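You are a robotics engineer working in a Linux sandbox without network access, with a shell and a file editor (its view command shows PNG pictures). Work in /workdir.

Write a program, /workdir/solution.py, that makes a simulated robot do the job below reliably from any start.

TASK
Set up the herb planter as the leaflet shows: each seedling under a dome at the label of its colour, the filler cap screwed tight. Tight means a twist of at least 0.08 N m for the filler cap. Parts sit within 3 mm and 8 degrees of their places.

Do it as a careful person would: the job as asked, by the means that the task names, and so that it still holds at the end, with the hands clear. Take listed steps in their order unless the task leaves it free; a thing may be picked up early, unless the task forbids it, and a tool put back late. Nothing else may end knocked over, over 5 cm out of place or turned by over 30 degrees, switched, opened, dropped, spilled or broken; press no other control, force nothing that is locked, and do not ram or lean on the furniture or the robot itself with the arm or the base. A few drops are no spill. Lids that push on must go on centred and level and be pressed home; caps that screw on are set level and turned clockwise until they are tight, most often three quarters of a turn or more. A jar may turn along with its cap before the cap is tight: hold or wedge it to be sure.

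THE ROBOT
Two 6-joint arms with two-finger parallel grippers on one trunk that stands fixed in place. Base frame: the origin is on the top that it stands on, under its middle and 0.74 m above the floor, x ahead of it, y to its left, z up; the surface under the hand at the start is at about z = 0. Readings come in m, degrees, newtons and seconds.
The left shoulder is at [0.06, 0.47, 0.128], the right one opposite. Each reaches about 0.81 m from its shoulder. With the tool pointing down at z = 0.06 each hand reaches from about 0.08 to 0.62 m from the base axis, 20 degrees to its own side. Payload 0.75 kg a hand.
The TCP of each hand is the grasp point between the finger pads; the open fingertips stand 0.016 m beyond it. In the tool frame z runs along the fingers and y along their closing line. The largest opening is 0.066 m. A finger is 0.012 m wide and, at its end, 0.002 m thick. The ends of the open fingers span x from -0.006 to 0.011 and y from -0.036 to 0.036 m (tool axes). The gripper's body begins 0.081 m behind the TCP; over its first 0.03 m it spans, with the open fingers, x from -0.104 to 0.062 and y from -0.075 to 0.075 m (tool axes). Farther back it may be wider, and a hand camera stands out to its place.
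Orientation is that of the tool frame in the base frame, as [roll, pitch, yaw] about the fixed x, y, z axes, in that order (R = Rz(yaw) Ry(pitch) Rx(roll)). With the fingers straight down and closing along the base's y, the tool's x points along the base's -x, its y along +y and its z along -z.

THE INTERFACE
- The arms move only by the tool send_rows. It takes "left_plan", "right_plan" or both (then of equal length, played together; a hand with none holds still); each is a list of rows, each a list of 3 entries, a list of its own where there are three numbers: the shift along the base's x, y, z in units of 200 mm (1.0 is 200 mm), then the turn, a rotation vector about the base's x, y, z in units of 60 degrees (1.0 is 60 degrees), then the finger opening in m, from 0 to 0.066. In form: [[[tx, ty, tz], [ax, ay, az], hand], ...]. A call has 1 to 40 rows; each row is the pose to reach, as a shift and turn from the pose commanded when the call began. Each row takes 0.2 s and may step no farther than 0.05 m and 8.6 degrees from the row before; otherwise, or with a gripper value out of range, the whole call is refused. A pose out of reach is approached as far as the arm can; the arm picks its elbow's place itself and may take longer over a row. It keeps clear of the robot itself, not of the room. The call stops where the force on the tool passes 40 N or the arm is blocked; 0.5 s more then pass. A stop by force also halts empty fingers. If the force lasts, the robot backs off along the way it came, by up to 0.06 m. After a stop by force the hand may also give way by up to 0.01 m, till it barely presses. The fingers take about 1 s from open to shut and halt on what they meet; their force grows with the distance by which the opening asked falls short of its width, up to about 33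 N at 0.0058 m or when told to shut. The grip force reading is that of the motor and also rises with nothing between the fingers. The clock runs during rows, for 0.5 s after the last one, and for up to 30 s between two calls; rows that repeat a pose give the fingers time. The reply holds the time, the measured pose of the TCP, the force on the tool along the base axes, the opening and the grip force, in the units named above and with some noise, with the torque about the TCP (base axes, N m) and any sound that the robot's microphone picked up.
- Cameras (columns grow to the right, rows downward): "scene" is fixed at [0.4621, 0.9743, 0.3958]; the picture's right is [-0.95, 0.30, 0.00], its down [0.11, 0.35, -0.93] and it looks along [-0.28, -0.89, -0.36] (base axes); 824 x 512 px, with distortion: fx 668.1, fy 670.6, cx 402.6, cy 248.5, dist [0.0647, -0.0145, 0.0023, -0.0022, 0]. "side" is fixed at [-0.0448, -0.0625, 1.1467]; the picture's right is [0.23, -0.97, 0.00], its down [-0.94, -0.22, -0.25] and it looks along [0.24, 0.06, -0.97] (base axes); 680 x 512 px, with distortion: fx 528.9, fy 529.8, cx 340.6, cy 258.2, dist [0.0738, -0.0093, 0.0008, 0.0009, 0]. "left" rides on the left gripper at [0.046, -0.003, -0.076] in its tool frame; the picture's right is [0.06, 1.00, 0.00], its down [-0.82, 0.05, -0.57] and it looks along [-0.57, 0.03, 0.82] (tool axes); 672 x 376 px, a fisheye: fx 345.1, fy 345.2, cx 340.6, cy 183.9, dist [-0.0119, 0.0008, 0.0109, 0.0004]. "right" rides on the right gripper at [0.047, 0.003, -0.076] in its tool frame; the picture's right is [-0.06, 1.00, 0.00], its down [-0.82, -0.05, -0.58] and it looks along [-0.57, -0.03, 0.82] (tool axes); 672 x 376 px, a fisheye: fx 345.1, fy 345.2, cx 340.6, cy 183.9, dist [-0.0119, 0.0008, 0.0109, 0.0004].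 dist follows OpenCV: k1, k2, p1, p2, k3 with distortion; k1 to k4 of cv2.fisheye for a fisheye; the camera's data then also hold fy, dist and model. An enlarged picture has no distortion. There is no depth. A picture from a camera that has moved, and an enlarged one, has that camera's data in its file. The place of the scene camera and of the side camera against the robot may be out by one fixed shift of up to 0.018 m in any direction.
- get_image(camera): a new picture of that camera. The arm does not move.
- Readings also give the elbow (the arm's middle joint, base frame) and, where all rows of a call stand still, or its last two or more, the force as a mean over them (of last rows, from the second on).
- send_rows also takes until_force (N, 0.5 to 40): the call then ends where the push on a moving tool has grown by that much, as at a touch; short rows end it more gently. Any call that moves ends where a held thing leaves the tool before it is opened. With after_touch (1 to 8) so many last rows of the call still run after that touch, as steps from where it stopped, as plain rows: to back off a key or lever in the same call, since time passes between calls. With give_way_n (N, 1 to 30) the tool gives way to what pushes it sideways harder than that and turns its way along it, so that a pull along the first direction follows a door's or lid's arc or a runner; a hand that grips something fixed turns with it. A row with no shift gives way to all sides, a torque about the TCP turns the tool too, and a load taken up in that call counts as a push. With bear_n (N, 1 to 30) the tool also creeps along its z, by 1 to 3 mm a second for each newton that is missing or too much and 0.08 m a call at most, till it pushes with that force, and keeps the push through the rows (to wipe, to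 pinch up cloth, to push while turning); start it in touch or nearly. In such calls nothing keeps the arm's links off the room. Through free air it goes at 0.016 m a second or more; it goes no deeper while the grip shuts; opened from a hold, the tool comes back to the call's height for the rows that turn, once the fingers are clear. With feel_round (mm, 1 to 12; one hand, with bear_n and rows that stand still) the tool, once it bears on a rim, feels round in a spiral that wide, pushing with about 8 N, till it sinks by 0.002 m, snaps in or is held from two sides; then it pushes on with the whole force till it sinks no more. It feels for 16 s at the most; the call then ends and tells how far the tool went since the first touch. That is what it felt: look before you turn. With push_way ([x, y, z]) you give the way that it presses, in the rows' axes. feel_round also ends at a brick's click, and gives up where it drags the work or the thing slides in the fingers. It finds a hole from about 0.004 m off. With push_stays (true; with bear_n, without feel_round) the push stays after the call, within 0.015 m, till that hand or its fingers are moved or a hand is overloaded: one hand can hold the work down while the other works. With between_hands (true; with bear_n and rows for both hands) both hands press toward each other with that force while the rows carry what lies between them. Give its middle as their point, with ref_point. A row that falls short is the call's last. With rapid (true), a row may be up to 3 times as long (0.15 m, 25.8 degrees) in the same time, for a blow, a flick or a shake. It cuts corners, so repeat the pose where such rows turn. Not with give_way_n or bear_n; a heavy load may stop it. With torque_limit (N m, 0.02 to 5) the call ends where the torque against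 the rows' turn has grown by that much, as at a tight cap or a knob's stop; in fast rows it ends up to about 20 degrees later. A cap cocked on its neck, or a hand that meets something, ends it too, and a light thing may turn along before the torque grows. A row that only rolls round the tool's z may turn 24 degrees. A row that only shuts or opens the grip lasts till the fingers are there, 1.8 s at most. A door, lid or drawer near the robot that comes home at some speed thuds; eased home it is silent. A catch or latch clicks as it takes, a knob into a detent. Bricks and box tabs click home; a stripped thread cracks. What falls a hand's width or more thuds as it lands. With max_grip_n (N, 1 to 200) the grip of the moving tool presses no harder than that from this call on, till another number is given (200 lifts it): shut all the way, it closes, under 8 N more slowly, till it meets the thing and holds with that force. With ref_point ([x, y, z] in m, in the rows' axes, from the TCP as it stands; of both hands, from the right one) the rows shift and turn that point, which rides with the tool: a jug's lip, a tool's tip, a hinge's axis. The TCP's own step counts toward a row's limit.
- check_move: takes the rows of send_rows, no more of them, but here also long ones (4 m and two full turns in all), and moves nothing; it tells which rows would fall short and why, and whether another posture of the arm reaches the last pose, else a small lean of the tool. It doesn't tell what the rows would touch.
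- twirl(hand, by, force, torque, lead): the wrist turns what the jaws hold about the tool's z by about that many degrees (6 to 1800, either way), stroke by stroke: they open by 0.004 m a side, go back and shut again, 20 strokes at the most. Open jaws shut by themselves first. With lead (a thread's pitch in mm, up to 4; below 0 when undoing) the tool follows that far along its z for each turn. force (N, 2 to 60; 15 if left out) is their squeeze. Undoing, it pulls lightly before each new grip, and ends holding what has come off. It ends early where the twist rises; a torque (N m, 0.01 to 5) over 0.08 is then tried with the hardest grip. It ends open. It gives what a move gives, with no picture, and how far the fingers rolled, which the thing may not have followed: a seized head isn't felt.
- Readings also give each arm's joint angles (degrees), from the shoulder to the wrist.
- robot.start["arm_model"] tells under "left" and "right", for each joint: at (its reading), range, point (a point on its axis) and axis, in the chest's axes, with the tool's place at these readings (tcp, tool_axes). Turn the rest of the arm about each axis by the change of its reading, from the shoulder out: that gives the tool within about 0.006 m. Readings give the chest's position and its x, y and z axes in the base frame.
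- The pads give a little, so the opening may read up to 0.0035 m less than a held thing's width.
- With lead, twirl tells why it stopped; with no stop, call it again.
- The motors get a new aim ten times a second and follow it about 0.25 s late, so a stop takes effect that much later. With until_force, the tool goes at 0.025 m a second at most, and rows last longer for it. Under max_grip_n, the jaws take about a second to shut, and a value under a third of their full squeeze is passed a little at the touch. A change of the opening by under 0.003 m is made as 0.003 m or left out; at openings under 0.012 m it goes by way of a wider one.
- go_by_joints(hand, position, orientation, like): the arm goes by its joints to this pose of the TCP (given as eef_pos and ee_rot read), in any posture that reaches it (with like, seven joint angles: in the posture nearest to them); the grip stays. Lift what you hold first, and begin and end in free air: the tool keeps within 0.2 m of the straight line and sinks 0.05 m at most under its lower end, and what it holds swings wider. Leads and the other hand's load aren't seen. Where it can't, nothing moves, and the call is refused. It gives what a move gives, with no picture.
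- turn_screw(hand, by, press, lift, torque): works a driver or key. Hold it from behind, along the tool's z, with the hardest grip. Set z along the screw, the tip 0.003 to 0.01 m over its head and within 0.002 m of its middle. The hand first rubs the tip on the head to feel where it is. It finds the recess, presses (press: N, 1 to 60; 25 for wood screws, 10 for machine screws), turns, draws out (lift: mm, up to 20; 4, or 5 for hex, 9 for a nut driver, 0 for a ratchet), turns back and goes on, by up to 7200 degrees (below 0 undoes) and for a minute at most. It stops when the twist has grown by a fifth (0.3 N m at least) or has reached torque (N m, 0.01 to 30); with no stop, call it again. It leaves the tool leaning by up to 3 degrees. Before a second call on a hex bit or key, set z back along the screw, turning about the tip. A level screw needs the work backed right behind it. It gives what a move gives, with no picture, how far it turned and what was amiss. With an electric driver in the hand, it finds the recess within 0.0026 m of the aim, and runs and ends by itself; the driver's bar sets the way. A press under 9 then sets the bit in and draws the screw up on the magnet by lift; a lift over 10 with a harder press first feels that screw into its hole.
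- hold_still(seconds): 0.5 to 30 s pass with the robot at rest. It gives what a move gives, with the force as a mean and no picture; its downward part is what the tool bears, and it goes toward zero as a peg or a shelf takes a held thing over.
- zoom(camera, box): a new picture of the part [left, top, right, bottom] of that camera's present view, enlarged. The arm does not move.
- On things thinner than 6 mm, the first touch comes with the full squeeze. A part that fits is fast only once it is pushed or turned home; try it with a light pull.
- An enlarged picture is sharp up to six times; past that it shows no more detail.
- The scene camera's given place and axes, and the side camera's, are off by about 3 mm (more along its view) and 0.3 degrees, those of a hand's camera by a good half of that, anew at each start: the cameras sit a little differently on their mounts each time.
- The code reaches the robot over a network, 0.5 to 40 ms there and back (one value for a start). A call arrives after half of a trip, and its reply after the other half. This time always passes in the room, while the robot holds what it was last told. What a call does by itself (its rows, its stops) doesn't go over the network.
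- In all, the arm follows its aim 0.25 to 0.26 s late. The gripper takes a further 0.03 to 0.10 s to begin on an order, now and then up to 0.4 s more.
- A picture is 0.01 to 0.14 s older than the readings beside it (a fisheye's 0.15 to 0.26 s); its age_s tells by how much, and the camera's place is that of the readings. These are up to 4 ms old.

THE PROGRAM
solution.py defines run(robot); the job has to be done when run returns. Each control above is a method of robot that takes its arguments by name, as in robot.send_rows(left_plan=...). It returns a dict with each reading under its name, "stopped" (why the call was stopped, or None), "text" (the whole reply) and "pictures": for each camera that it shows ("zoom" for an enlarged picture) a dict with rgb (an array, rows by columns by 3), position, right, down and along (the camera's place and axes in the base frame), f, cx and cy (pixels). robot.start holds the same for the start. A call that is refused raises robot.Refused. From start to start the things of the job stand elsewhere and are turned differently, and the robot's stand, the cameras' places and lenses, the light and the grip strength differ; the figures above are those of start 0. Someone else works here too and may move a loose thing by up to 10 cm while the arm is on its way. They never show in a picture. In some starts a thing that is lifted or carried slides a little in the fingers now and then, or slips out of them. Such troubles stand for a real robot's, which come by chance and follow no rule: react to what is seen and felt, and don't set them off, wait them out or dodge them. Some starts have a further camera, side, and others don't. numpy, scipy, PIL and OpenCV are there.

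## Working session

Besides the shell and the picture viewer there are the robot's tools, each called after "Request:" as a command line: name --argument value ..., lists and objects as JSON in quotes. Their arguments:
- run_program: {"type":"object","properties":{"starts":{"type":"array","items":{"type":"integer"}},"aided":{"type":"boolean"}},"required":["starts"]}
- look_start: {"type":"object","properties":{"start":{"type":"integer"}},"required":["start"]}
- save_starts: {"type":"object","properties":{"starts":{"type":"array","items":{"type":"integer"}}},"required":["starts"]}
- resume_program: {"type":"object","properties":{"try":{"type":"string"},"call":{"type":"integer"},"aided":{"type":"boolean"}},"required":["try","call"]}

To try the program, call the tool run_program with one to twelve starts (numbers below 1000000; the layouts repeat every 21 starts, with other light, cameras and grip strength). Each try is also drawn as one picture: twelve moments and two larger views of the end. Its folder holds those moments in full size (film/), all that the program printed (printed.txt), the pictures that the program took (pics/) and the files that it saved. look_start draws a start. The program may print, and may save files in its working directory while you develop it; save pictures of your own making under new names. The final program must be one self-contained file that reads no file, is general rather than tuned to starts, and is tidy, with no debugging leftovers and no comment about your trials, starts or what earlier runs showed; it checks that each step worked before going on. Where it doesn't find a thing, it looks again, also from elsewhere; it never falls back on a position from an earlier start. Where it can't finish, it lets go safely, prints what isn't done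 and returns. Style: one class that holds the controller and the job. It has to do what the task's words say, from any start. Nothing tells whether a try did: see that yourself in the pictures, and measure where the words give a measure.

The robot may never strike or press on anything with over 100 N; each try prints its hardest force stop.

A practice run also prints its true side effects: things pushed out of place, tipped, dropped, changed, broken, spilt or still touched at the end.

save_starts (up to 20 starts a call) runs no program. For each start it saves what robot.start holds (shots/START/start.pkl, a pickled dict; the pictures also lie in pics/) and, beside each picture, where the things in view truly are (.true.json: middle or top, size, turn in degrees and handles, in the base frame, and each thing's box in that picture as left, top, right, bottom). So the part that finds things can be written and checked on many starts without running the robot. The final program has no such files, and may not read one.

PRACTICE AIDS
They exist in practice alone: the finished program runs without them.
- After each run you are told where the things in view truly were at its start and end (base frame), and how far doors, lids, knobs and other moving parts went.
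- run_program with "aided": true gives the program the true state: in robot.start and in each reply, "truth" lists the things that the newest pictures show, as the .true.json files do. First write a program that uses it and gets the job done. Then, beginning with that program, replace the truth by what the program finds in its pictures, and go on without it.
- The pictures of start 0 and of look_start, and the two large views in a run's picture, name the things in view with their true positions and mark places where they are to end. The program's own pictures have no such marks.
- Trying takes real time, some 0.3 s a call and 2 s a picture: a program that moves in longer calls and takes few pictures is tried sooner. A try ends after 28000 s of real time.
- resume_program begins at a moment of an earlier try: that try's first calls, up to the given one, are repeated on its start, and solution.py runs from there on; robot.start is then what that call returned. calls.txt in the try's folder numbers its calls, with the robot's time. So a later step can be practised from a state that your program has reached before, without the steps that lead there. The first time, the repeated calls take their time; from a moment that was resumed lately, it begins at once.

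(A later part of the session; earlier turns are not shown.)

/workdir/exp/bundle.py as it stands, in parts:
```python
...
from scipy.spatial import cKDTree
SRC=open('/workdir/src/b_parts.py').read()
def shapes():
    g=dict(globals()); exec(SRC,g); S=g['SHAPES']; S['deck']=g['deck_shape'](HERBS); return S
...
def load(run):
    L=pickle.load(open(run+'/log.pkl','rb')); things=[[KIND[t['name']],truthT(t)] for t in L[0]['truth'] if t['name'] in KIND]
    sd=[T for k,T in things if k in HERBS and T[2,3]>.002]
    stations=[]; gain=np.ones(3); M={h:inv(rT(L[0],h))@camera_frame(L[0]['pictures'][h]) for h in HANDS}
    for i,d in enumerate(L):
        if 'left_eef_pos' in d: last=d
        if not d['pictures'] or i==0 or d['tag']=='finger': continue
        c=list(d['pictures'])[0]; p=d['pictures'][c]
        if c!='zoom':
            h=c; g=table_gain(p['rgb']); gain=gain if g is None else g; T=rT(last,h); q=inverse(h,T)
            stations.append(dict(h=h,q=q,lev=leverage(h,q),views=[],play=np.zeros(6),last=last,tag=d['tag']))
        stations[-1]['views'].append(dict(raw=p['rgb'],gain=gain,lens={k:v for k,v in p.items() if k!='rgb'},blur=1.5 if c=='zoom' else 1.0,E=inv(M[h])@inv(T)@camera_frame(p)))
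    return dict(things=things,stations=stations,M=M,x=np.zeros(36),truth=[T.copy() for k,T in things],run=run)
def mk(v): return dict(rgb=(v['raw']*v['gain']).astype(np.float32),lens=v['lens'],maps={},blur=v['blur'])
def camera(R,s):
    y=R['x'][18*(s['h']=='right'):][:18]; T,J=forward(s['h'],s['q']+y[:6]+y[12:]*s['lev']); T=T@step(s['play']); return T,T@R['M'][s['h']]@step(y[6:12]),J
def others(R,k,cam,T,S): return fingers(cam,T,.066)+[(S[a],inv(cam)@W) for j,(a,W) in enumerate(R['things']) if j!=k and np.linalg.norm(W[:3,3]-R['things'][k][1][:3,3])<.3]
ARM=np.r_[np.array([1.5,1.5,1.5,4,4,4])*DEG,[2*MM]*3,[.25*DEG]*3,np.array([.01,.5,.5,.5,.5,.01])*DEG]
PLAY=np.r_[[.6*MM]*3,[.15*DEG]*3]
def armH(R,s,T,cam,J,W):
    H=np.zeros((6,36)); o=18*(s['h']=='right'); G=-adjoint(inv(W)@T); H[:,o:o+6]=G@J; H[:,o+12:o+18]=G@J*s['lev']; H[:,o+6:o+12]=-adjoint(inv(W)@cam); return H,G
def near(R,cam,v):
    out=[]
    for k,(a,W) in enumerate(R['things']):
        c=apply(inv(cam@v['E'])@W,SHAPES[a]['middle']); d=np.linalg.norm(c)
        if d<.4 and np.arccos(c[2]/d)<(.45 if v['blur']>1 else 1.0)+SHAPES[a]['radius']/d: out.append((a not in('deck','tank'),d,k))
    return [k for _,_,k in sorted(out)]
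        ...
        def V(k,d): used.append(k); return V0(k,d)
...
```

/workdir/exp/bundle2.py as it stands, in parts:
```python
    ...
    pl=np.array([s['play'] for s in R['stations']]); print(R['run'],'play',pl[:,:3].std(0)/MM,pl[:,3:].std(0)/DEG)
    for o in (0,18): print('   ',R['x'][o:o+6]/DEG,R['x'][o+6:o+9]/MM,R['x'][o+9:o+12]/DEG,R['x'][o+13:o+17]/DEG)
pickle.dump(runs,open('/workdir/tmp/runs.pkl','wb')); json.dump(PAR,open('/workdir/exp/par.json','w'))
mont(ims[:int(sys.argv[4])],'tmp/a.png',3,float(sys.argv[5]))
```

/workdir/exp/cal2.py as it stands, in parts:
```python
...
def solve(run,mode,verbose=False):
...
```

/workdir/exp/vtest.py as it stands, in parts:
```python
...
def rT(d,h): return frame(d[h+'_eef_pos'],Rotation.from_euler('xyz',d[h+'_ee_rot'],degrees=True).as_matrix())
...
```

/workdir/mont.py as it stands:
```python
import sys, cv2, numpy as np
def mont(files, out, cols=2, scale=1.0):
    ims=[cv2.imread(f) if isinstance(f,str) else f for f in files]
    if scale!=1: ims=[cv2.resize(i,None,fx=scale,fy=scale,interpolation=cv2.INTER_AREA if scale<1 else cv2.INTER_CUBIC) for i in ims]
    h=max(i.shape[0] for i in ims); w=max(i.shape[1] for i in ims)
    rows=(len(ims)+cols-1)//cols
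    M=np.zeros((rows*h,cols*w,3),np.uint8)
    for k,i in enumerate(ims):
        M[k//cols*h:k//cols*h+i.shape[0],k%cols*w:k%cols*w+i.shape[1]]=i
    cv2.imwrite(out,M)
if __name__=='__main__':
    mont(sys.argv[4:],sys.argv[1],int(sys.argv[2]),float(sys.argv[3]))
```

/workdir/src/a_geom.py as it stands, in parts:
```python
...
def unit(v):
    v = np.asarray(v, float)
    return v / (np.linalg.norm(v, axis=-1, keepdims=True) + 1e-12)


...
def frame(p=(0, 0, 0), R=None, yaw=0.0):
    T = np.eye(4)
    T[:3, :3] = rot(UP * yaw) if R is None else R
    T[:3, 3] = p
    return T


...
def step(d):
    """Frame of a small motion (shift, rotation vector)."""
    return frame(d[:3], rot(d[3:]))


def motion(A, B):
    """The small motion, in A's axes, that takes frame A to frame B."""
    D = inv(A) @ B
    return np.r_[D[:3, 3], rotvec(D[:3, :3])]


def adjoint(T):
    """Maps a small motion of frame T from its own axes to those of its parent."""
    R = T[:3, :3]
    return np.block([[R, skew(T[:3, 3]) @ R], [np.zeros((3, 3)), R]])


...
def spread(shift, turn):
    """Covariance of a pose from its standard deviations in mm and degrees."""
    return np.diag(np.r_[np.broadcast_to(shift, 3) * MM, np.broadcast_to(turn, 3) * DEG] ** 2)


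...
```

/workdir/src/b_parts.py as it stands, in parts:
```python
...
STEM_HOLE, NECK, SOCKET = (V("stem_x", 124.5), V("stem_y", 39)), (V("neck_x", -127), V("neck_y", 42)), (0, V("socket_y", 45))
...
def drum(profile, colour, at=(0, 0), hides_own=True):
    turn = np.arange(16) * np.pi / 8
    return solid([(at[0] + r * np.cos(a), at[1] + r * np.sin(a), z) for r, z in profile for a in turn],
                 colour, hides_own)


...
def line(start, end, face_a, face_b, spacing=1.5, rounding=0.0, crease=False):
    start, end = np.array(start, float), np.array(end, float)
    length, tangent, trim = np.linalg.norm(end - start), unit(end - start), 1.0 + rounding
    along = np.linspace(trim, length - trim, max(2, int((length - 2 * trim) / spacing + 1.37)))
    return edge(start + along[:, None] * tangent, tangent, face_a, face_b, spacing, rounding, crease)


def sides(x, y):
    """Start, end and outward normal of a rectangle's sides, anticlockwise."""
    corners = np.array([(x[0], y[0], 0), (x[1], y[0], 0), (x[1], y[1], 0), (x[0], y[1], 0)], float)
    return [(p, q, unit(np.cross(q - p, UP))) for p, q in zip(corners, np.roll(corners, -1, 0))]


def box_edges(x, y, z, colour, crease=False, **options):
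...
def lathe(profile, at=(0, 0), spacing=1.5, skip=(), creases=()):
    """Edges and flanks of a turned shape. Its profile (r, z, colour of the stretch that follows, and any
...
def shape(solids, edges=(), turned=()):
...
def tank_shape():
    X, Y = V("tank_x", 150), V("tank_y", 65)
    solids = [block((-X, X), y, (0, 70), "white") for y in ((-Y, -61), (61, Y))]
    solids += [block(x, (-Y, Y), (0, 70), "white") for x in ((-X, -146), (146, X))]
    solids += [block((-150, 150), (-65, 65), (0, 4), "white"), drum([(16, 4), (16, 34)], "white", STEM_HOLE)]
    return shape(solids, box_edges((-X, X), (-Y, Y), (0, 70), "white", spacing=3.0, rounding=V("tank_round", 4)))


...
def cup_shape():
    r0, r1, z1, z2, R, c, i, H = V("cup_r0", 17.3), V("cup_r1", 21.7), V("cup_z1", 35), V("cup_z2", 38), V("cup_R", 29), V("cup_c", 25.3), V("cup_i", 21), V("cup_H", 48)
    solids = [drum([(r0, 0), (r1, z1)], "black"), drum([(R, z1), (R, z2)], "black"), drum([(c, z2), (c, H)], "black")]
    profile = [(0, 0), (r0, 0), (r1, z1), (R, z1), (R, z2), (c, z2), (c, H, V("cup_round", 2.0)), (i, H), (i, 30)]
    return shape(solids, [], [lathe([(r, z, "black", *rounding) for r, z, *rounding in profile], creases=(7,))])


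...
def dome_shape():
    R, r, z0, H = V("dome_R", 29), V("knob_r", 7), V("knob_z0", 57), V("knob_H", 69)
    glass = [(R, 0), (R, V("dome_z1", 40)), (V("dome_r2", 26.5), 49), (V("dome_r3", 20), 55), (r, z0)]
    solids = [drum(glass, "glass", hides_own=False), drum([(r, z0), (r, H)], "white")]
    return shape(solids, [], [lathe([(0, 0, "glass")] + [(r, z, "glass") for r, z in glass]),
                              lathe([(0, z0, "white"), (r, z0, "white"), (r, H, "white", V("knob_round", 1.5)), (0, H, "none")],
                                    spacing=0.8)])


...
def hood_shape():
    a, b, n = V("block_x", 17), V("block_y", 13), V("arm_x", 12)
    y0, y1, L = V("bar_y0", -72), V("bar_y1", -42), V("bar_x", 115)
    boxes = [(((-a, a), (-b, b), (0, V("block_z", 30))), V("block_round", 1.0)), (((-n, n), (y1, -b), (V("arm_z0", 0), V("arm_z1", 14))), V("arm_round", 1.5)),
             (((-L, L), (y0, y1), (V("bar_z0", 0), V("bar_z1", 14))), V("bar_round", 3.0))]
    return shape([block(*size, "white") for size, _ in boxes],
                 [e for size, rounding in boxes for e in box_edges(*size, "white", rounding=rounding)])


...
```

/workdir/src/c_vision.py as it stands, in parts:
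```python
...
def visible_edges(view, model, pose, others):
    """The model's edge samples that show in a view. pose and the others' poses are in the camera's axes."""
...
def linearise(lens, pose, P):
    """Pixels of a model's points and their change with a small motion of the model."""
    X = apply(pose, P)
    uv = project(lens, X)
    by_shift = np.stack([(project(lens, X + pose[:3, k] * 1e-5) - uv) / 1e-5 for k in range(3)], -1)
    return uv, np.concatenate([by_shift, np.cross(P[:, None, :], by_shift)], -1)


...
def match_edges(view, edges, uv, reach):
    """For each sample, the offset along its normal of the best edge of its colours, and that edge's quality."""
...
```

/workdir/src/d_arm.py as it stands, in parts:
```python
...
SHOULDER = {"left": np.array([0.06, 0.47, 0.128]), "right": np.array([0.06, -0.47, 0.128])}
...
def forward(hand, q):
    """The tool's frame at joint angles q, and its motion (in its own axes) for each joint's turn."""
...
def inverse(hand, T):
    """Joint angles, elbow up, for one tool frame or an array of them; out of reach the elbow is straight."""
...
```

View /workdir/tmp/a.png

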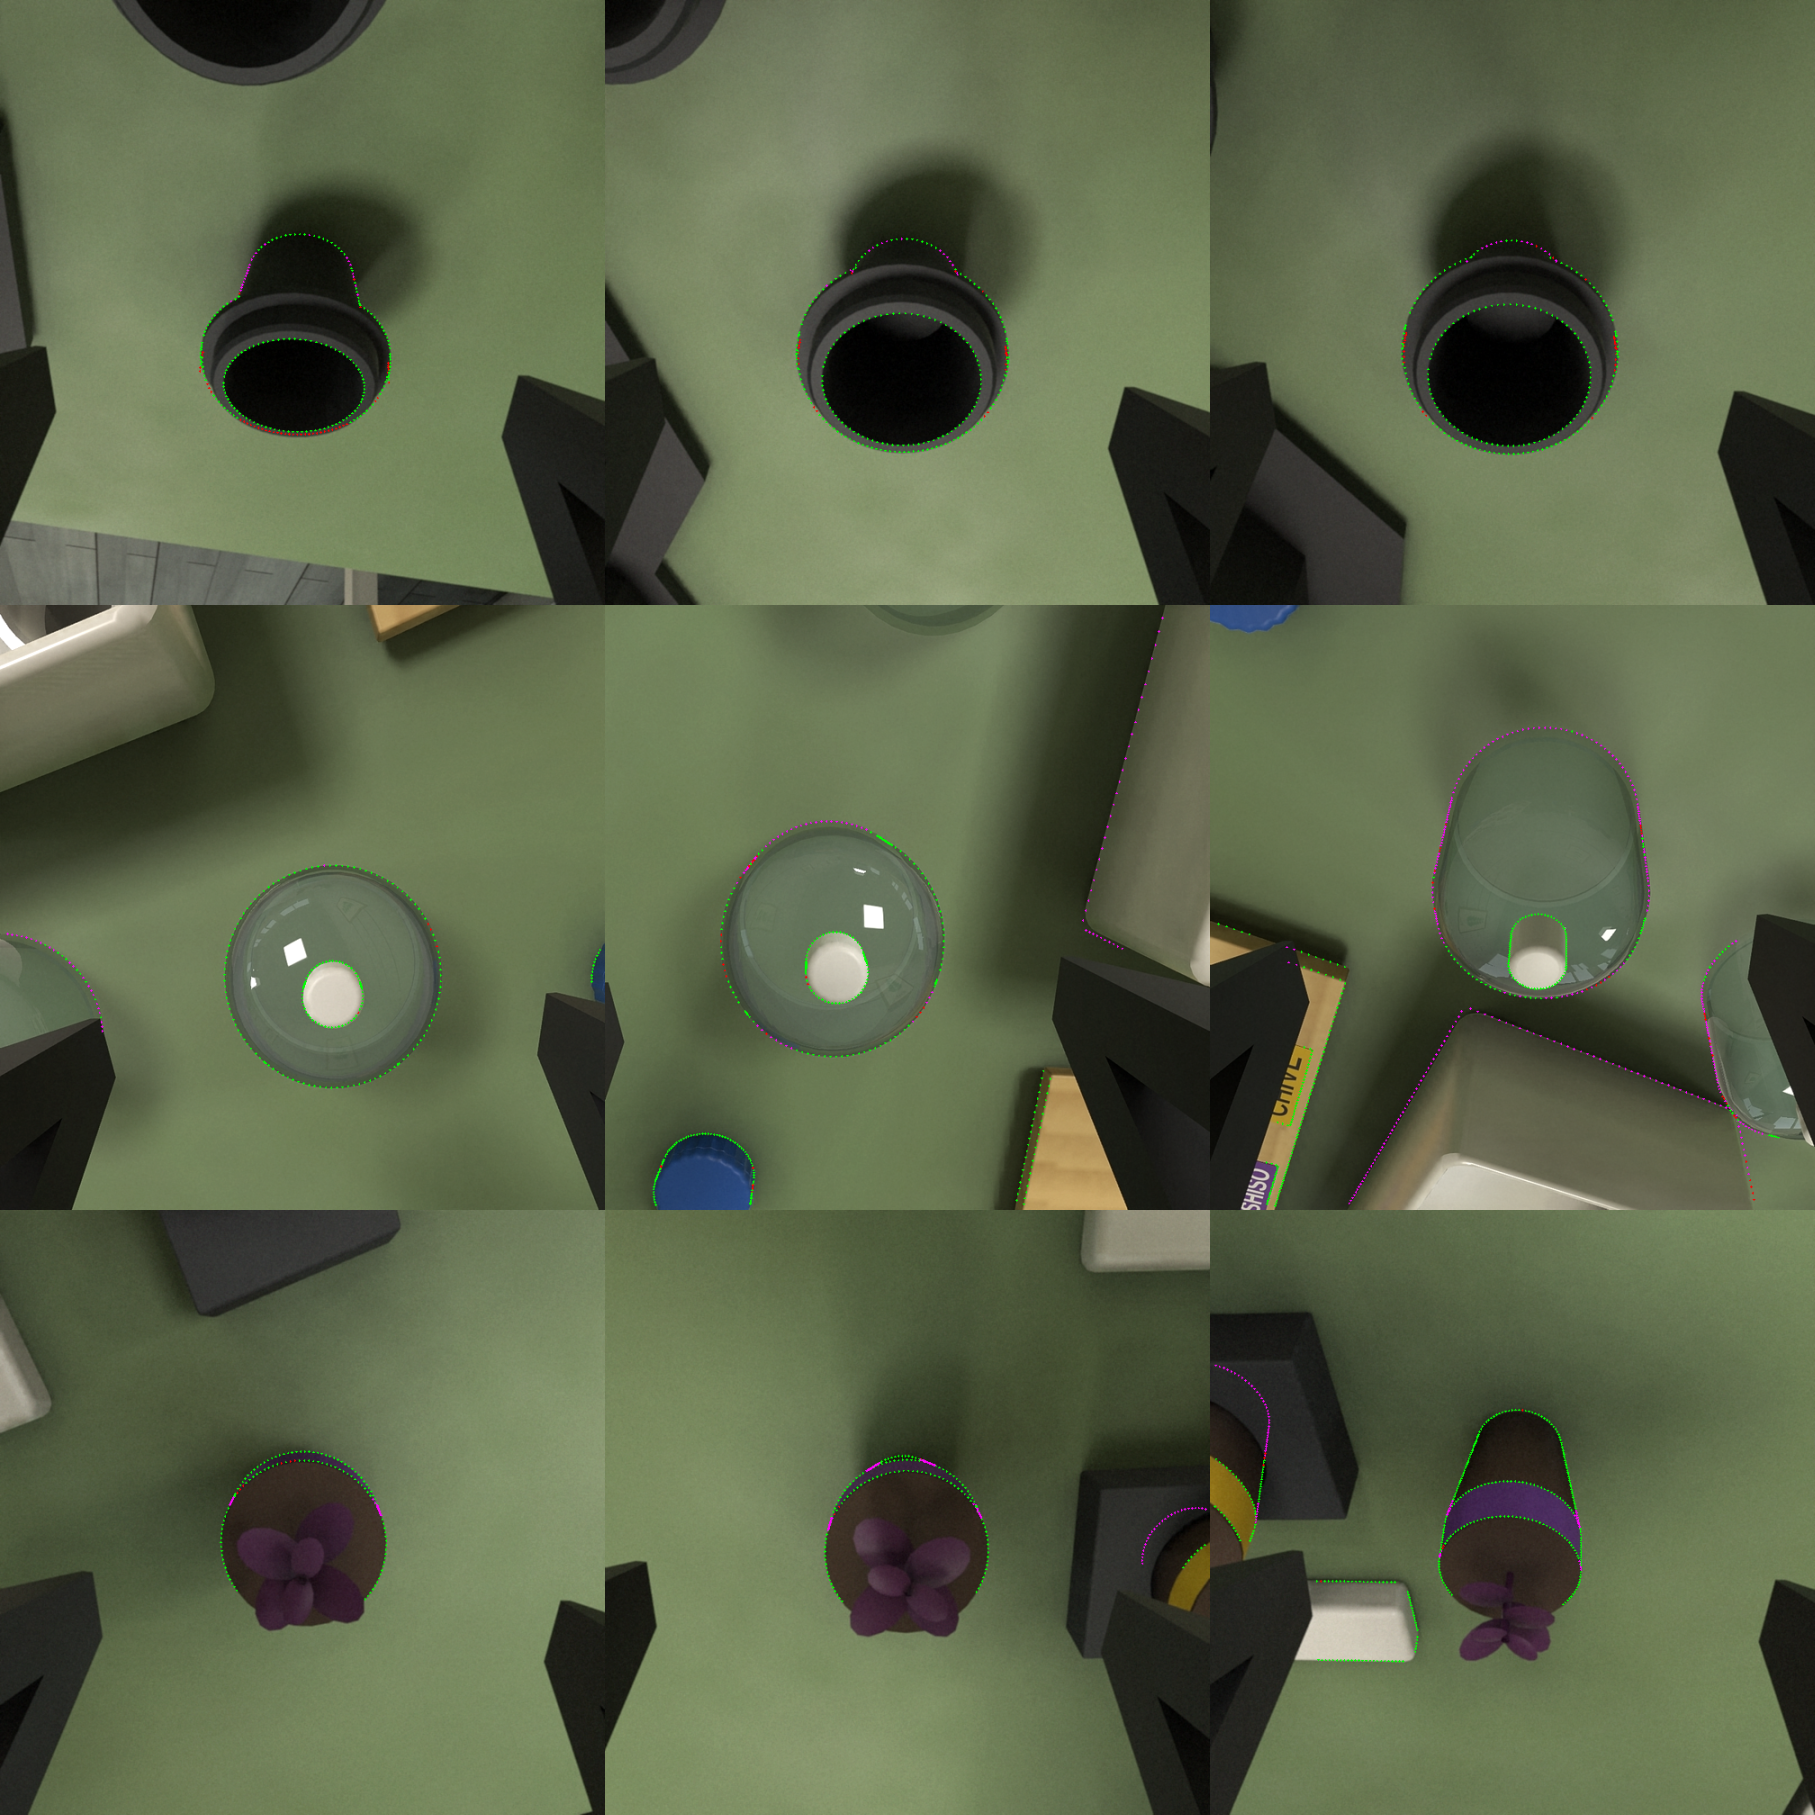

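```bash
cd /workdir && cat > exp/armerr.py <<'E'
exec(open("/workdir/exp/bundle.py").read().rsplit("if __name__",1)[0])
runs=pickle.load(open('/workdir/tmp/runs.pkl','rb')); S=shapes(); out=[]
for R in runs:
    L=pickle.load(open(R['run']+'/log.pkl','rb')); moves=[d for d in L if 'left_eef_pos' in d]
    for s in R['stations']:
        T,cam,J=camera(R,s); I=np.zeros((6,6)); vec=np.zeros(6); h=s['h']
        for v in s['views']:
            view=mk(v); c=cam@v['E']
            for k in near(R,cam,v):
                a,W=R['things'][k]; pose=inv(c)@W; e=visible_edges(view,S[a],pose,others(R,k,c,T,S))
                if e['weight'].sum()<5: continue
                uv,Jp=linearise(view['lens'],pose,e['P']); off,ql=match_edges(view,e,uv,2.5*v['blur']); Jn=np.einsum('ni,nij->nj',e['normal'],Jp)
                w=e['weight']*ql/(1+(off/(1.1*v['blur']))**2)**2/(.5*v['blur'])**2*.15; G=-adjoint(inv(W)@T); i=(Jn.T*w)@Jn; b=(Jn.T*w)@off
                B=np.linalg.inv(np.eye(6)+i@spread([.2,.2,.1],.1)); I+=G.T@B@i@G; vec+=G.T@B@b
        T0,J0=forward(h,s['q']); j=[n for n,d in enumerate(moves) if d['t']==s['last']['t']][0]
        qp=inverse(h,rT(moves[j-1],h)); qc=inverse(h,frame(*s['last']['cmd'][h]))
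        d=np.linalg.solve(I+np.eye(6)*1e2,vec)
        out.append(dict(run=R['run'],h=h,q=s['q'],z=motion(T0,T@step(d)),I=I,J=J0,T=T0,lev=s['lev'],dir=s['q']-qp,lag=qc-s['q'],F=np.r_[s['last'][h+'_contact_force'],s['last'][h+'_ft_torque']],M=inv(T)@cam,M0=R['M'][h],tag=s['tag']))
pickle.dump(out,open('/workdir/tmp/armerr.pkl','wb'))
E
cat > exp/armerr2.py <<'E'
exec(open('/workdir/exp/vtest.py').read())
D=pickle.load(open('/workdir/tmp/armerr.pkl','rb')); groups={}
for d in D: groups.setdefault((d['run'],d['h']),[]).append(d)
def feats(d):
    J,T,q=d['J'],d['T'],d['q']; R=T[:3,:3]; tau=J.T@np.r_[R.T@d['F'][:3],R.T@d['F'][3:]]
    Ab=adjoint(inv(T)@frame([.06,.47 if d['h']=='left' else -.47,0]))
    r=np.hypot(T[0,3]-.06,abs(T[1,3])-.47)
    F=dict(off=J*2*DEG,mount=adjoint(d['M0'])*np.r_[[2*MM]*3,[.2*DEG]*3],lev=J*d['lev']*DEG,dir=J*np.tanh(d['dir']/(.3*DEG))*DEG,lag=J*d['lag'],tau=J*tau/3*DEG,
      sin=np.hstack([J*np.sin(q),J*np.cos(q)])*DEG,sin2=np.hstack([J*np.sin(2*q),J*np.cos(2*q)])*DEG,lin=J*(q-np.array([0,.2,1.5,0,1.5,0]))*DEG,bpos=Ab[:,:3]*MM,brot=Ab[:,3:]*DEG)
    q2=q[1]+11.31*DEG; Z=rot(UP*q[0]); f=q[1]+q[2]-np.pi/2
    F['link']=np.vstack([R.T@Z@np.array([[np.sin(q2),0,np.cos(q2)],[np.cos(f),0,-np.sin(f)],[0,1,0]]).T,np.zeros((3,3))])*MM
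    F['sgn']=J*np.tanh(d['lev']*20)*DEG
    return F
for g in groups.values():
    for d in g: d['f']=feats(d); d['zz']=d['z']+adjoint(d['M0'])@motion(d['M0'],d['M']); d['C']=np.linalg.inv(d['I']+np.linalg.inv(spread(30,10)))
def nll(w,verbose=False):
    tot=0
    for key,g in groups.items():
        H=np.vstack([np.hstack([d['f'][k]*w[k] for k in w if k in d['f']]) for d in g]); z=np.concatenate([d['zz'] for d in g]); C=H@H.T
        for i,d in enumerate(g): C[6*i:6*i+6,6*i:6*i+6]+=d['C']+spread(w['pp'],w['pr'])+d['J']@d['J'].T*(w['pj']*DEG)**2
        Lc=np.linalg.cholesky(C); y=np.linalg.solve(Lc,z); tot+=.5*y@y+np.log(np.diag(Lc)).sum()
        if verbose:
            x=H.T@np.linalg.solve(C,z); o=0; print(key[0][5:],key[1],end=': ')
            for k in w:
                if k in g[0]['f']:
                    n=g[0]['f'][k].shape[1]
                    if k not in('off','mount'): print(k,x[o:o+n]*w[k],end=' ')
                    o+=n
            print()
    return tot
def opt(w):
    w=dict(w); best=nll(w)
    for f in (2,2,1.4):
        for k in w:
            if k in('off','mount'): continue
            for m in (f,1/f):
                while True:
                    w2=dict(w); w2[k]*=m; v=nll(w2)
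                    if v<best-.2: w,best=w2,v
                    else: break
    return w,best
base=dict(off=1,mount=1,pp=.4,pr=.05,pj=.05)
for k in sys.argv[1].split(','): base[k]=.3
base,b0=opt(base); print({k:round(v,3) for k,v in base.items()},b0); nll(base,True)
for k in D[0]['f']:
    if k in base: continue
    w,b=opt({**base,k:.2 if k not in('link','bpos') else 1.5}); print(k,round(w[k],3),'gain %.1f'%(b0-b),'pp %.2f pr %.3f pj %.3f'%(w['pp'],w['pr'],w['pj']))
E
export OMP_NUM_THREADS=1; python3 exp/armerr.py && time python3 exp/armerr2.py lev
```

```text
{'off': 1, 'mount': 1, 'pp': 1.12, 'pr': 0.013, 'pj': 0.036, 'lev': 0.6} -5474.952513466268
007_start0 right: lev [ 0.00 -0.55 -0.97  0.06 -0.68  0.00] 
007_start0 left: lev [ 0.00  0.10 -0.09 -0.63 -0.07  0.00] 
007_start16 right: lev [ 0.00 -0.28 -0.09 -1.02 -0.05 -0.00] 
007_start16 left: lev [-0.00 -0.60  0.06 -1.00  0.28  0.00] 
006_start12 left: lev [ 0.00  0.16  0.21 -0.25  0.39 -0.00] 
006_start12 right: lev [ 0.00 -0.16  0.09 -0.10 -0.33 -0.00] 
006_start8 left: lev [-0.00  0.22 -0.16  0.39  0.22 -0.00] 
006_start8 right: lev [-0.00  0.74 -0.15 -0.02  0.12 -0.00] 
dir 0.006 gain 1.0 pp 1.12 pr 0.036 pj 0.036
lag 0.035 gain 11.6 pp 1.12 pr 0.013 pj 0.036
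tau 0.05 gain 16.8 pp 1.12 pr 0.051 pj 0.009
sin 0.026 gain 0.9 pp 1.12 pr 0.036 pj 0.036
sin2 0.05 gain 2.8 pp 1.12 pr 0.036 pj 0.026
lin 0.14 gain 7.8 pp 0.80 pr 0.050 pj 0.036
bpos 3.0 gain 300.4 pp 0.39 pr 0.018 pj 0.036
brot 0.286 gain 63.1 pp 0.80 pr 0.006 pj 0.036
link 3.0 gain 126.0 pp 0.78 pr 0.018 pj 0.036
sgn 0.07 gain 3.9 pp 1.12 pr 0.026 pj 0.036
real	0m12.791s
user	0m12.589s
sys	0m0.152s
```

```bash
cd /workdir && export OMP_NUM_THREADS=1; time python3 exp/armerr2.py bpos; python3 exp/armerr2.py bpos,brot,lev,link
```

```text
{'off': 1, 'mount': 1, 'pp': 0.28, 'pr': 0.013, 'pj': 0.05, 'bpos': 3.429} -5757.6758717992
007_start0 right: bpos [-10.11  -0.38  -0.90] 
007_start0 left: bpos [ 0.35 -0.54  0.85] 
007_start16 right: bpos [-3.85 -0.14  0.03] 
007_start16 left: bpos [-7.55  1.11  2.53] 
006_start12 left: bpos [ 4.05  0.93  0.31] 
006_start12 right: bpos [-4.59 -0.41  0.10] 
006_start8 left: bpos [ 3.38 -0.59  0.64] 
006_start8 right: bpos [ 2.99  4.51  0.74] 
lev 0.56 gain 15.4 pp 0.28 pr 0.006 pj 0.036
dir 0.013 gain 1.1 pp 0.28 pr 0.006 pj 0.050
lag 0.017 gain 10.7 pp 0.28 pr 0.006 pj 0.050
tau 0.035 gain 5.0 pp 0.28 pr 0.006 pj 0.050
sin 0.1 gain 11.9 pp 0.20 pr 0.006 pj 0.050
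sin2 0.05 gain 19.0 pp 0.20 pr 0.006 pj 0.050
lin 0.1 gain 12.8 pp 0.20 pr 0.006 pj 0.050
brot 0.2 gain 52.7 pp 0.20 pr 0.006 pj 0.036
link 0.75 gain 11.6 pp 0.20 pr 0.013 pj 0.050
sgn 0.07 gain 8.5 pp 0.28 pr 0.006 pj 0.050
{'off': 1, 'mount': 1, 'pp': 0.1, 'pr': 0.006, 'pj': 0.036, 'bpos': 3.36, 'brot': 0.214, 'lev': 0.3, 'link': 0.6} -5833.301121013017
007_start0 right: bpos [-9.33  0.29 -0.84] brot [-0.06 -0.09 -0.00] lev [ 0.00 -0.23 -0.39 -0.06 -0.15  0.00] link [-1.30 -0.71  0.36] 
007_start0 left: bpos [-0.31 -0.75  1.51] brot [-0.03  0.24 -0.00] lev [-0.00 -0.00  0.02 -0.12 -0.12  0.00] link [-0.11  0.30 -0.16] 
007_start16 right: bpos [-4.49  0.29  0.39] brot [-0.01  0.39  0.00] lev [ 0.00 -0.10  0.18 -0.46  0.20 -0.00] link [-0.63 -0.02  0.55] 
007_start16 left: bpos [-6.73  1.38  1.87] brot [ 0.10  0.05  0.00] lev [ 0.00 -0.25  0.11 -0.44  0.30  0.00] link [-0.50  0.26 -1.27] 
006_start12 left: bpos [ 2.01  0.36  0.53] brot [-0.04  0.36  0.00] lev [-0.00  0.02  0.07 -0.03  0.03  0.00] link [-0.24 -0.10  0.14] 
006_start12 right: bpos [-3.05 -0.92 -0.17] brot [-0.15 -0.25  0.00] lev [ 0.00  0.01 -0.02 -0.04 -0.05 -0.00] link [ 0.00 -0.42  0.02] 
006_start8 left: bpos [ 5.42  0.46  0.80] brot [ 0.02 -0.33  0.00] lev [-0.00  0.04 -0.21  0.14 -0.04 -0.00] link [-0.11 -0.05 -0.10] 
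006_start8 right: bpos [ 2.99  3.09  1.61] brot [ 0.04 -0.16  0.02] lev [-0.00  0.40  0.00 -0.16  0.01  0.00] link [ 0.05  0.19 -0.32] 
dir 0.006 gain 12.5 pp 0.28 pr 0.006 pj 0.026
lag 0.017 gain 23.3 pp 0.28 pr 0.006 pj 0.026
tau 0.035 gain 27.0 pp 0.28 pr 0.006 pj 0.026
sin 0.013 gain 12.0 pp 0.28 pr 0.006 pj 0.026
sin2 0.05 gain 15.4 pp 0.20 pr 0.006 pj 0.036
lin 0.006 gain 12.1 pp 0.28 pr 0.006 pj 0.026
sgn 0.05 gain 14.8 pp 0.28 pr 0.006 pj 0.026
real	0m12.642s
user	0m12.353s
sys	0m0.187s
```

```bash
cd /workdir
python3 - <<'E'
s=open('/workdir/exp/bundle.py').read()
s=s.replace("x=np.zeros(36)","x=np.zeros(48)").replace("y=R['x'][18*(s['h']=='right'):][:18]; T,J=forward(s['h'],s['q']+y[:6]+y[12:]*s['lev']); T=T@step(s['play'])","y=R['x'][24*(s['h']=='right'):][:24]; T,J=forward(s['h'],s['q']+y[:6]+y[12:18]*s['lev']); B=frame(SHOULDER[s['h']]); T=B@step(y[18:])@inv(B)@T@step(s['play'])")
s=s.replace("np.array([.01,.5,.5,.5,.5,.01])*DEG]","np.array([.01,.3,.3,.3,.3,.01])*DEG,np.array([6,2.5,2])*MM,np.array([.15,.3,.01])*DEG]").replace("PLAY=np.r_[[.6*MM]*3,[.15*DEG]*3]","PLAY=np.r_[[.3*MM]*3,[.06*DEG]*3]")
s=s.replace("H=np.zeros((6,36)); o=18*(s['h']=='right');","H=np.zeros((6,48)); o=24*(s['h']=='right'); H[:,o+18:o+24]=-adjoint(inv(W)@frame(SHOULDER[s['h']]));")
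s=s.replace("36","48")
open('/workdir/exp/bundle.py','w').write(s)
s=open('/workdir/exp/bundle2.py').read()
s=s.replace("for o in (0,18)","for o in (0,24)").replace("R['x'][o+13:o+17]/DEG","R['x'][o+18:o+21]/MM,R['x'][o+21:o+23]/DEG")
open('/workdir/exp/bundle2.py','w').write(s)
s=open('/workdir/src/b_parts.py').read()
s=s.replace('V("cup_c", 25.3)','V("cup_c2", 26)').replace('(c, H, V("cup_round", 2.0)), (i, H), (i, 30)]','(c, V("cup_z3", 45)), (V("cup_t", 24), H), (i, H), (i, 30)]').replace('creases=(7,))','creases=(8,))').replace('drum([(c, z2), (c, H)], "black")','drum([(c, z2), (c, 45), (24, H)], "black")')
s=s.replace('''    return shape(solids, box_edges((-X, X), (-Y, Y), (0, 70), "white", spacing=3.0, rounding=V("tank_round", 4)))''','''    edges = []
    for p, q, out in sides((-X, X), (-Y, Y)):
        inset, top = unit(q - p) * 7, UP * 70
        edges += [line(p + inset + top, q - inset + top, (UP, "white", 50), (out, "white", 70), 3.0, V("tank_round", 1.7)),
                  line(p + inset, q - inset, (out, "mirror", 70), (-UP, "mirror", 50), 3.0, V("tank_foot", 3))]
    r, H = V("sleeve_r", 13), V("sleeve_z", 32)
    sleeve = lathe([(16, 4, "none"), (16, H, "mirror"), (r, H, "mirror"), (r, 4, "none")], STEM_HOLE, 1.0, skip=(1,), creases=(2,))
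    return shape(solids, edges, [sleeve])''').replace('drum([(16, 4), (16, 34)], "white", STEM_HOLE)','drum([(16, 4), (16, 29)], "white", STEM_HOLE)')
s=s.replace('''lathe([(0, 0, "glass")] + [(r, z, "glass") for r, z in glass])''','''lathe([(0, 0, "mirror")] + [(r, z, "mirror") for r, z in glass])''')
s=s.replace('''(((-L, L), (y0, y1), (V("bar_z0", 0), V("bar_z1", 14)))''','''(((-L, L), (y0, y1), (V("bar_z0", 0), V("bar_z1", 18)))''')
open('/workdir/src/b_parts.py','w').write(s)
import json; P=json.load(open('/workdir/exp/par.json')); P['tank_x']=150;P['tank_y']=65; P['cup_z2']=39; json.dump(P,open('/workdir/exp/par.json','w'))
E
export OMP_NUM_THREADS=1; python3 exp/bundle.py runs/007_start0 runs/007_start16 runs/006_start12 runs/006_start8 >/dev/null;  python3 exp/bundle2.py deck,tank,cup,cap,hood,dome,green,purple,yellow,float,post 5,4,3,2.5,2.5 tank,post 6 .9 | cut -c1-2200
```

```text
reach 5.0 deck 0.63/0.51 tank 0.76/0.50 dome 0.75/0.57 green 0.46/0.62 cap 0.70/0.56 hood 0.51/0.66 yellow 0.47/0.59 cup 0.63/0.57 float 0.71/0.59 purple 0.59/0.63 post 0.68/0.55 stand 0.83/0.49 tray 0.48/0.63
reach 4.0 deck 0.70/0.37 tank 0.87/0.38 dome 0.87/0.48 green 0.62/0.50 cap 0.82/0.49 hood 0.87/0.48 yellow 0.71/0.52 cup 0.83/0.44 float 0.90/0.44 purple 0.77/0.48 post 0.75/0.47 stand 0.98/0.38 tray 0.86/0.47
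reach 3.0 deck 0.71/0.36 tank 0.89/0.35 dome 0.90/0.45 green 0.63/0.47 cap 0.85/0.48 hood 0.89/0.39 yellow 0.72/0.47 cup 0.82/0.41 float 0.92/0.42 purple 0.80/0.46 post 0.79/0.43 stand 0.99/0.35 tray 0.88/0.41
reach 2.5 deck 0.71/0.36 tank 0.90/0.34 dome 0.90/0.44 green 0.64/0.47 cap 0.86/0.48 hood 0.89/0.39 yellow 0.72/0.45 cup 0.83/0.42 float 0.92/0.41 purple 0.80/0.44 post 0.81/0.42 stand 0.99/0.34 tray 0.89/0.41
reach 2.5 deck 0.72/0.36 tank 0.90/0.33 dome 0.90/0.44 green 0.64/0.46 cap 0.85/0.47 hood 0.89/0.39 yellow 0.72/0.45 cup 0.80/0.42 float 0.92/0.41 purple 0.80/0.43 post 0.82/0.41 stand 0.99/0.34 tray 0.90/0.42
socket_hx 17.0>16.99(0.04); socket_hy 13.0>12.99(0.04); deck_z0 6.5>6.51(0.04); neck_r 12.4>12.37(0.06); neck_in 8.7>8.73(0.04); neck_z 24.2>24.24(0.11); deck_round 0.8>0.69(0.06); socket_round 0.9>0.88(0.13); mouth_x 10.2>10.22(0.04); mouth_y 6.2>6.20(0.03); label_x 26.0>26.01(0.03); label_y0 -61.0>-61.03(0.03); label_y1 -45.9>-45.95(0.03); hole_r 23.4>23.40(0.02); hole_round 1.0>1.00(0.08); hole_x 85.0>85.03(0.03); hole_y -11.9>-11.97(0.02); stem_r 5.4>5.44(0.06); neck_round 1.3>1.19(0.28); stem_x 124.0>124.09(0.08); stem_y 39.1>39.03(0.08); neck_x -126.0>-126.07(0.05); neck_y 41.0>40.99(0.05); socket_y 44.1>44.09(0.03); tank_x 150.0>149.98(0.05); tank_y 65.0>65.03(0.04); tank_round 1.7>2.11(0.13); tank_foot 3.0>4.39(0.12); sleeve_r 13.0>12.78(0.04); sleeve_z 32.0>34.17(0.12); cup_r0 17.4>17.47(0.05); cup_r1 23.0>23.01(0.23); cup_z1 35.8>35.89(0.14); cup_z2 39.0>38.97(1.50); cup_R 28.9>28.92(0.05); cup_c2 26.0>28.97(0.04); cup_i 21.0>21.05(0.02); cup_z3 45.0>38.36(0.20); cup_t 24.0>23.50(0.10); cap_r 16.5>16.57(0.04); cap_round 1.5>1.60(0.20); block_x 17.0>17.04(0.07); block_y 13.1>13.04(0.07); arm_x 12.1>12.11(0.09); bar_y0 -71.8>-72.00(0.08); bar_y1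 -39.8>-39.90(0.07); bar_x 114.9>115.12(0.10); block_round 1.4>1.13(0.20); arm_z0 0.9>0.43(0.59); arm_z1 13.7>13.67(0.56); arm_round 1.6>1.69(0.94); bar_z0 0.7>0.48(0.24); bar_z1 17.7>17.88(0.22); bar_round 3.7>3.94(0.38); dome_R 28.5>28.67(0.03); knob_r 6.9>6.96(0.03); knob_z0 56.4>56.46(0.13); dome_z1 41.0>40.46(0.29); dome_r2 26.5>26.47(0.04); dome_r3 20.1>19.85(0.27); knob_round 1.7>1.76(0.18); plug_r0 13.3>13.38(0.06); plug_r1 19.1>19.13(0.03); plug_z1 39.8>39.69(0.09); plug_R 19.1>19.15(0.02); plug_H 53.1>53.04(0.07); cork_r 11.8>11.82(0.04); cork_z 18.1>18.16(0.20); rod_r 3.9>3.88(0.03); rod_z 84.5>84.57(0.40); cork_round 0.8>0.72(0.35); tip_r 2.1>2.08(0.19); post_x 10.0>10.03(0.04); post_y 6.0>6.05(0.04)
runs/007_start0 play [ 0.26  0.19  0.19] [ 0.03  0.03  0.04]
    [-0.17 -0.08 -0.37  0.60  0.32 -1.14] [ 0.92 -1.57  0.49] [-0.18  0.02 -0.00] [ 0.35 -0.74  1.00] [-0.01  0.29]
    [-0.45  0.08 -0.68  1.16 -3.36 -0.49] [ 0.49 -0.60 -3.18] [-0.07  0.11  0.07] [-12.25  -0.05  -0.79] [-0.02 -0.23]
runs/007_start16 play [ 0.39  0.52  0.32] [ 0.07  0.05  0.04]
    [ 0.42  0.45 -1.48 -0.93 -2.20  0.88] [ 1.01  0.62 -0.72] [-0.05  0.19  0.12] [-11.14   1.58  -1.63] [ 0.07 -0.37]
    [ 0.07 -0.09 -0.43 -0.35 -1.25 -0.03] [-1.03  1.90  2.71] [-0.08  0.06  0.06] [-5.49  0.86  0.52] [ 0.02  0.32]
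runs/006_start12 play [ 0.11  0.11  0.14] [ 0.02  0.02  0.02]
    [ 0.30 -0.57  0.39 -1.13  0.35  3.23] [ 0.62 -0.12 -0.97] [ 0.03 -0.00  0.00] [ 3.31  0.92  0.65] [-0.05  0.42]
    [ 0.03  0.18  0.01  0.06 -1.65 -3.56] [ 1.20  1.42 -0.11] [-0.04 -0.05 -0.07] [-4.75 -0.76  0.37] [-0.06 -0.26]
runs/006_start8 play [ 0.17  0.18  0.16] [ 0.03  0.03  0.03]
    [ 0.03  0.20  0.03 -0.04  0.83 -0.11] [ 0.79  0.20 -0.50] [-0.14 -0.10 -0.08] [ 4.79 -0.01  0.64] [ 0.00 -0.34]
    [ 1.03  2.46 -0.63 -4.81  0.55 -0.80] [ 3.99  1.39 -0.86] [ 0.21 -0.09 -0.13] [-10.03  25.56   2.66] [-0.02 -0.50]
```

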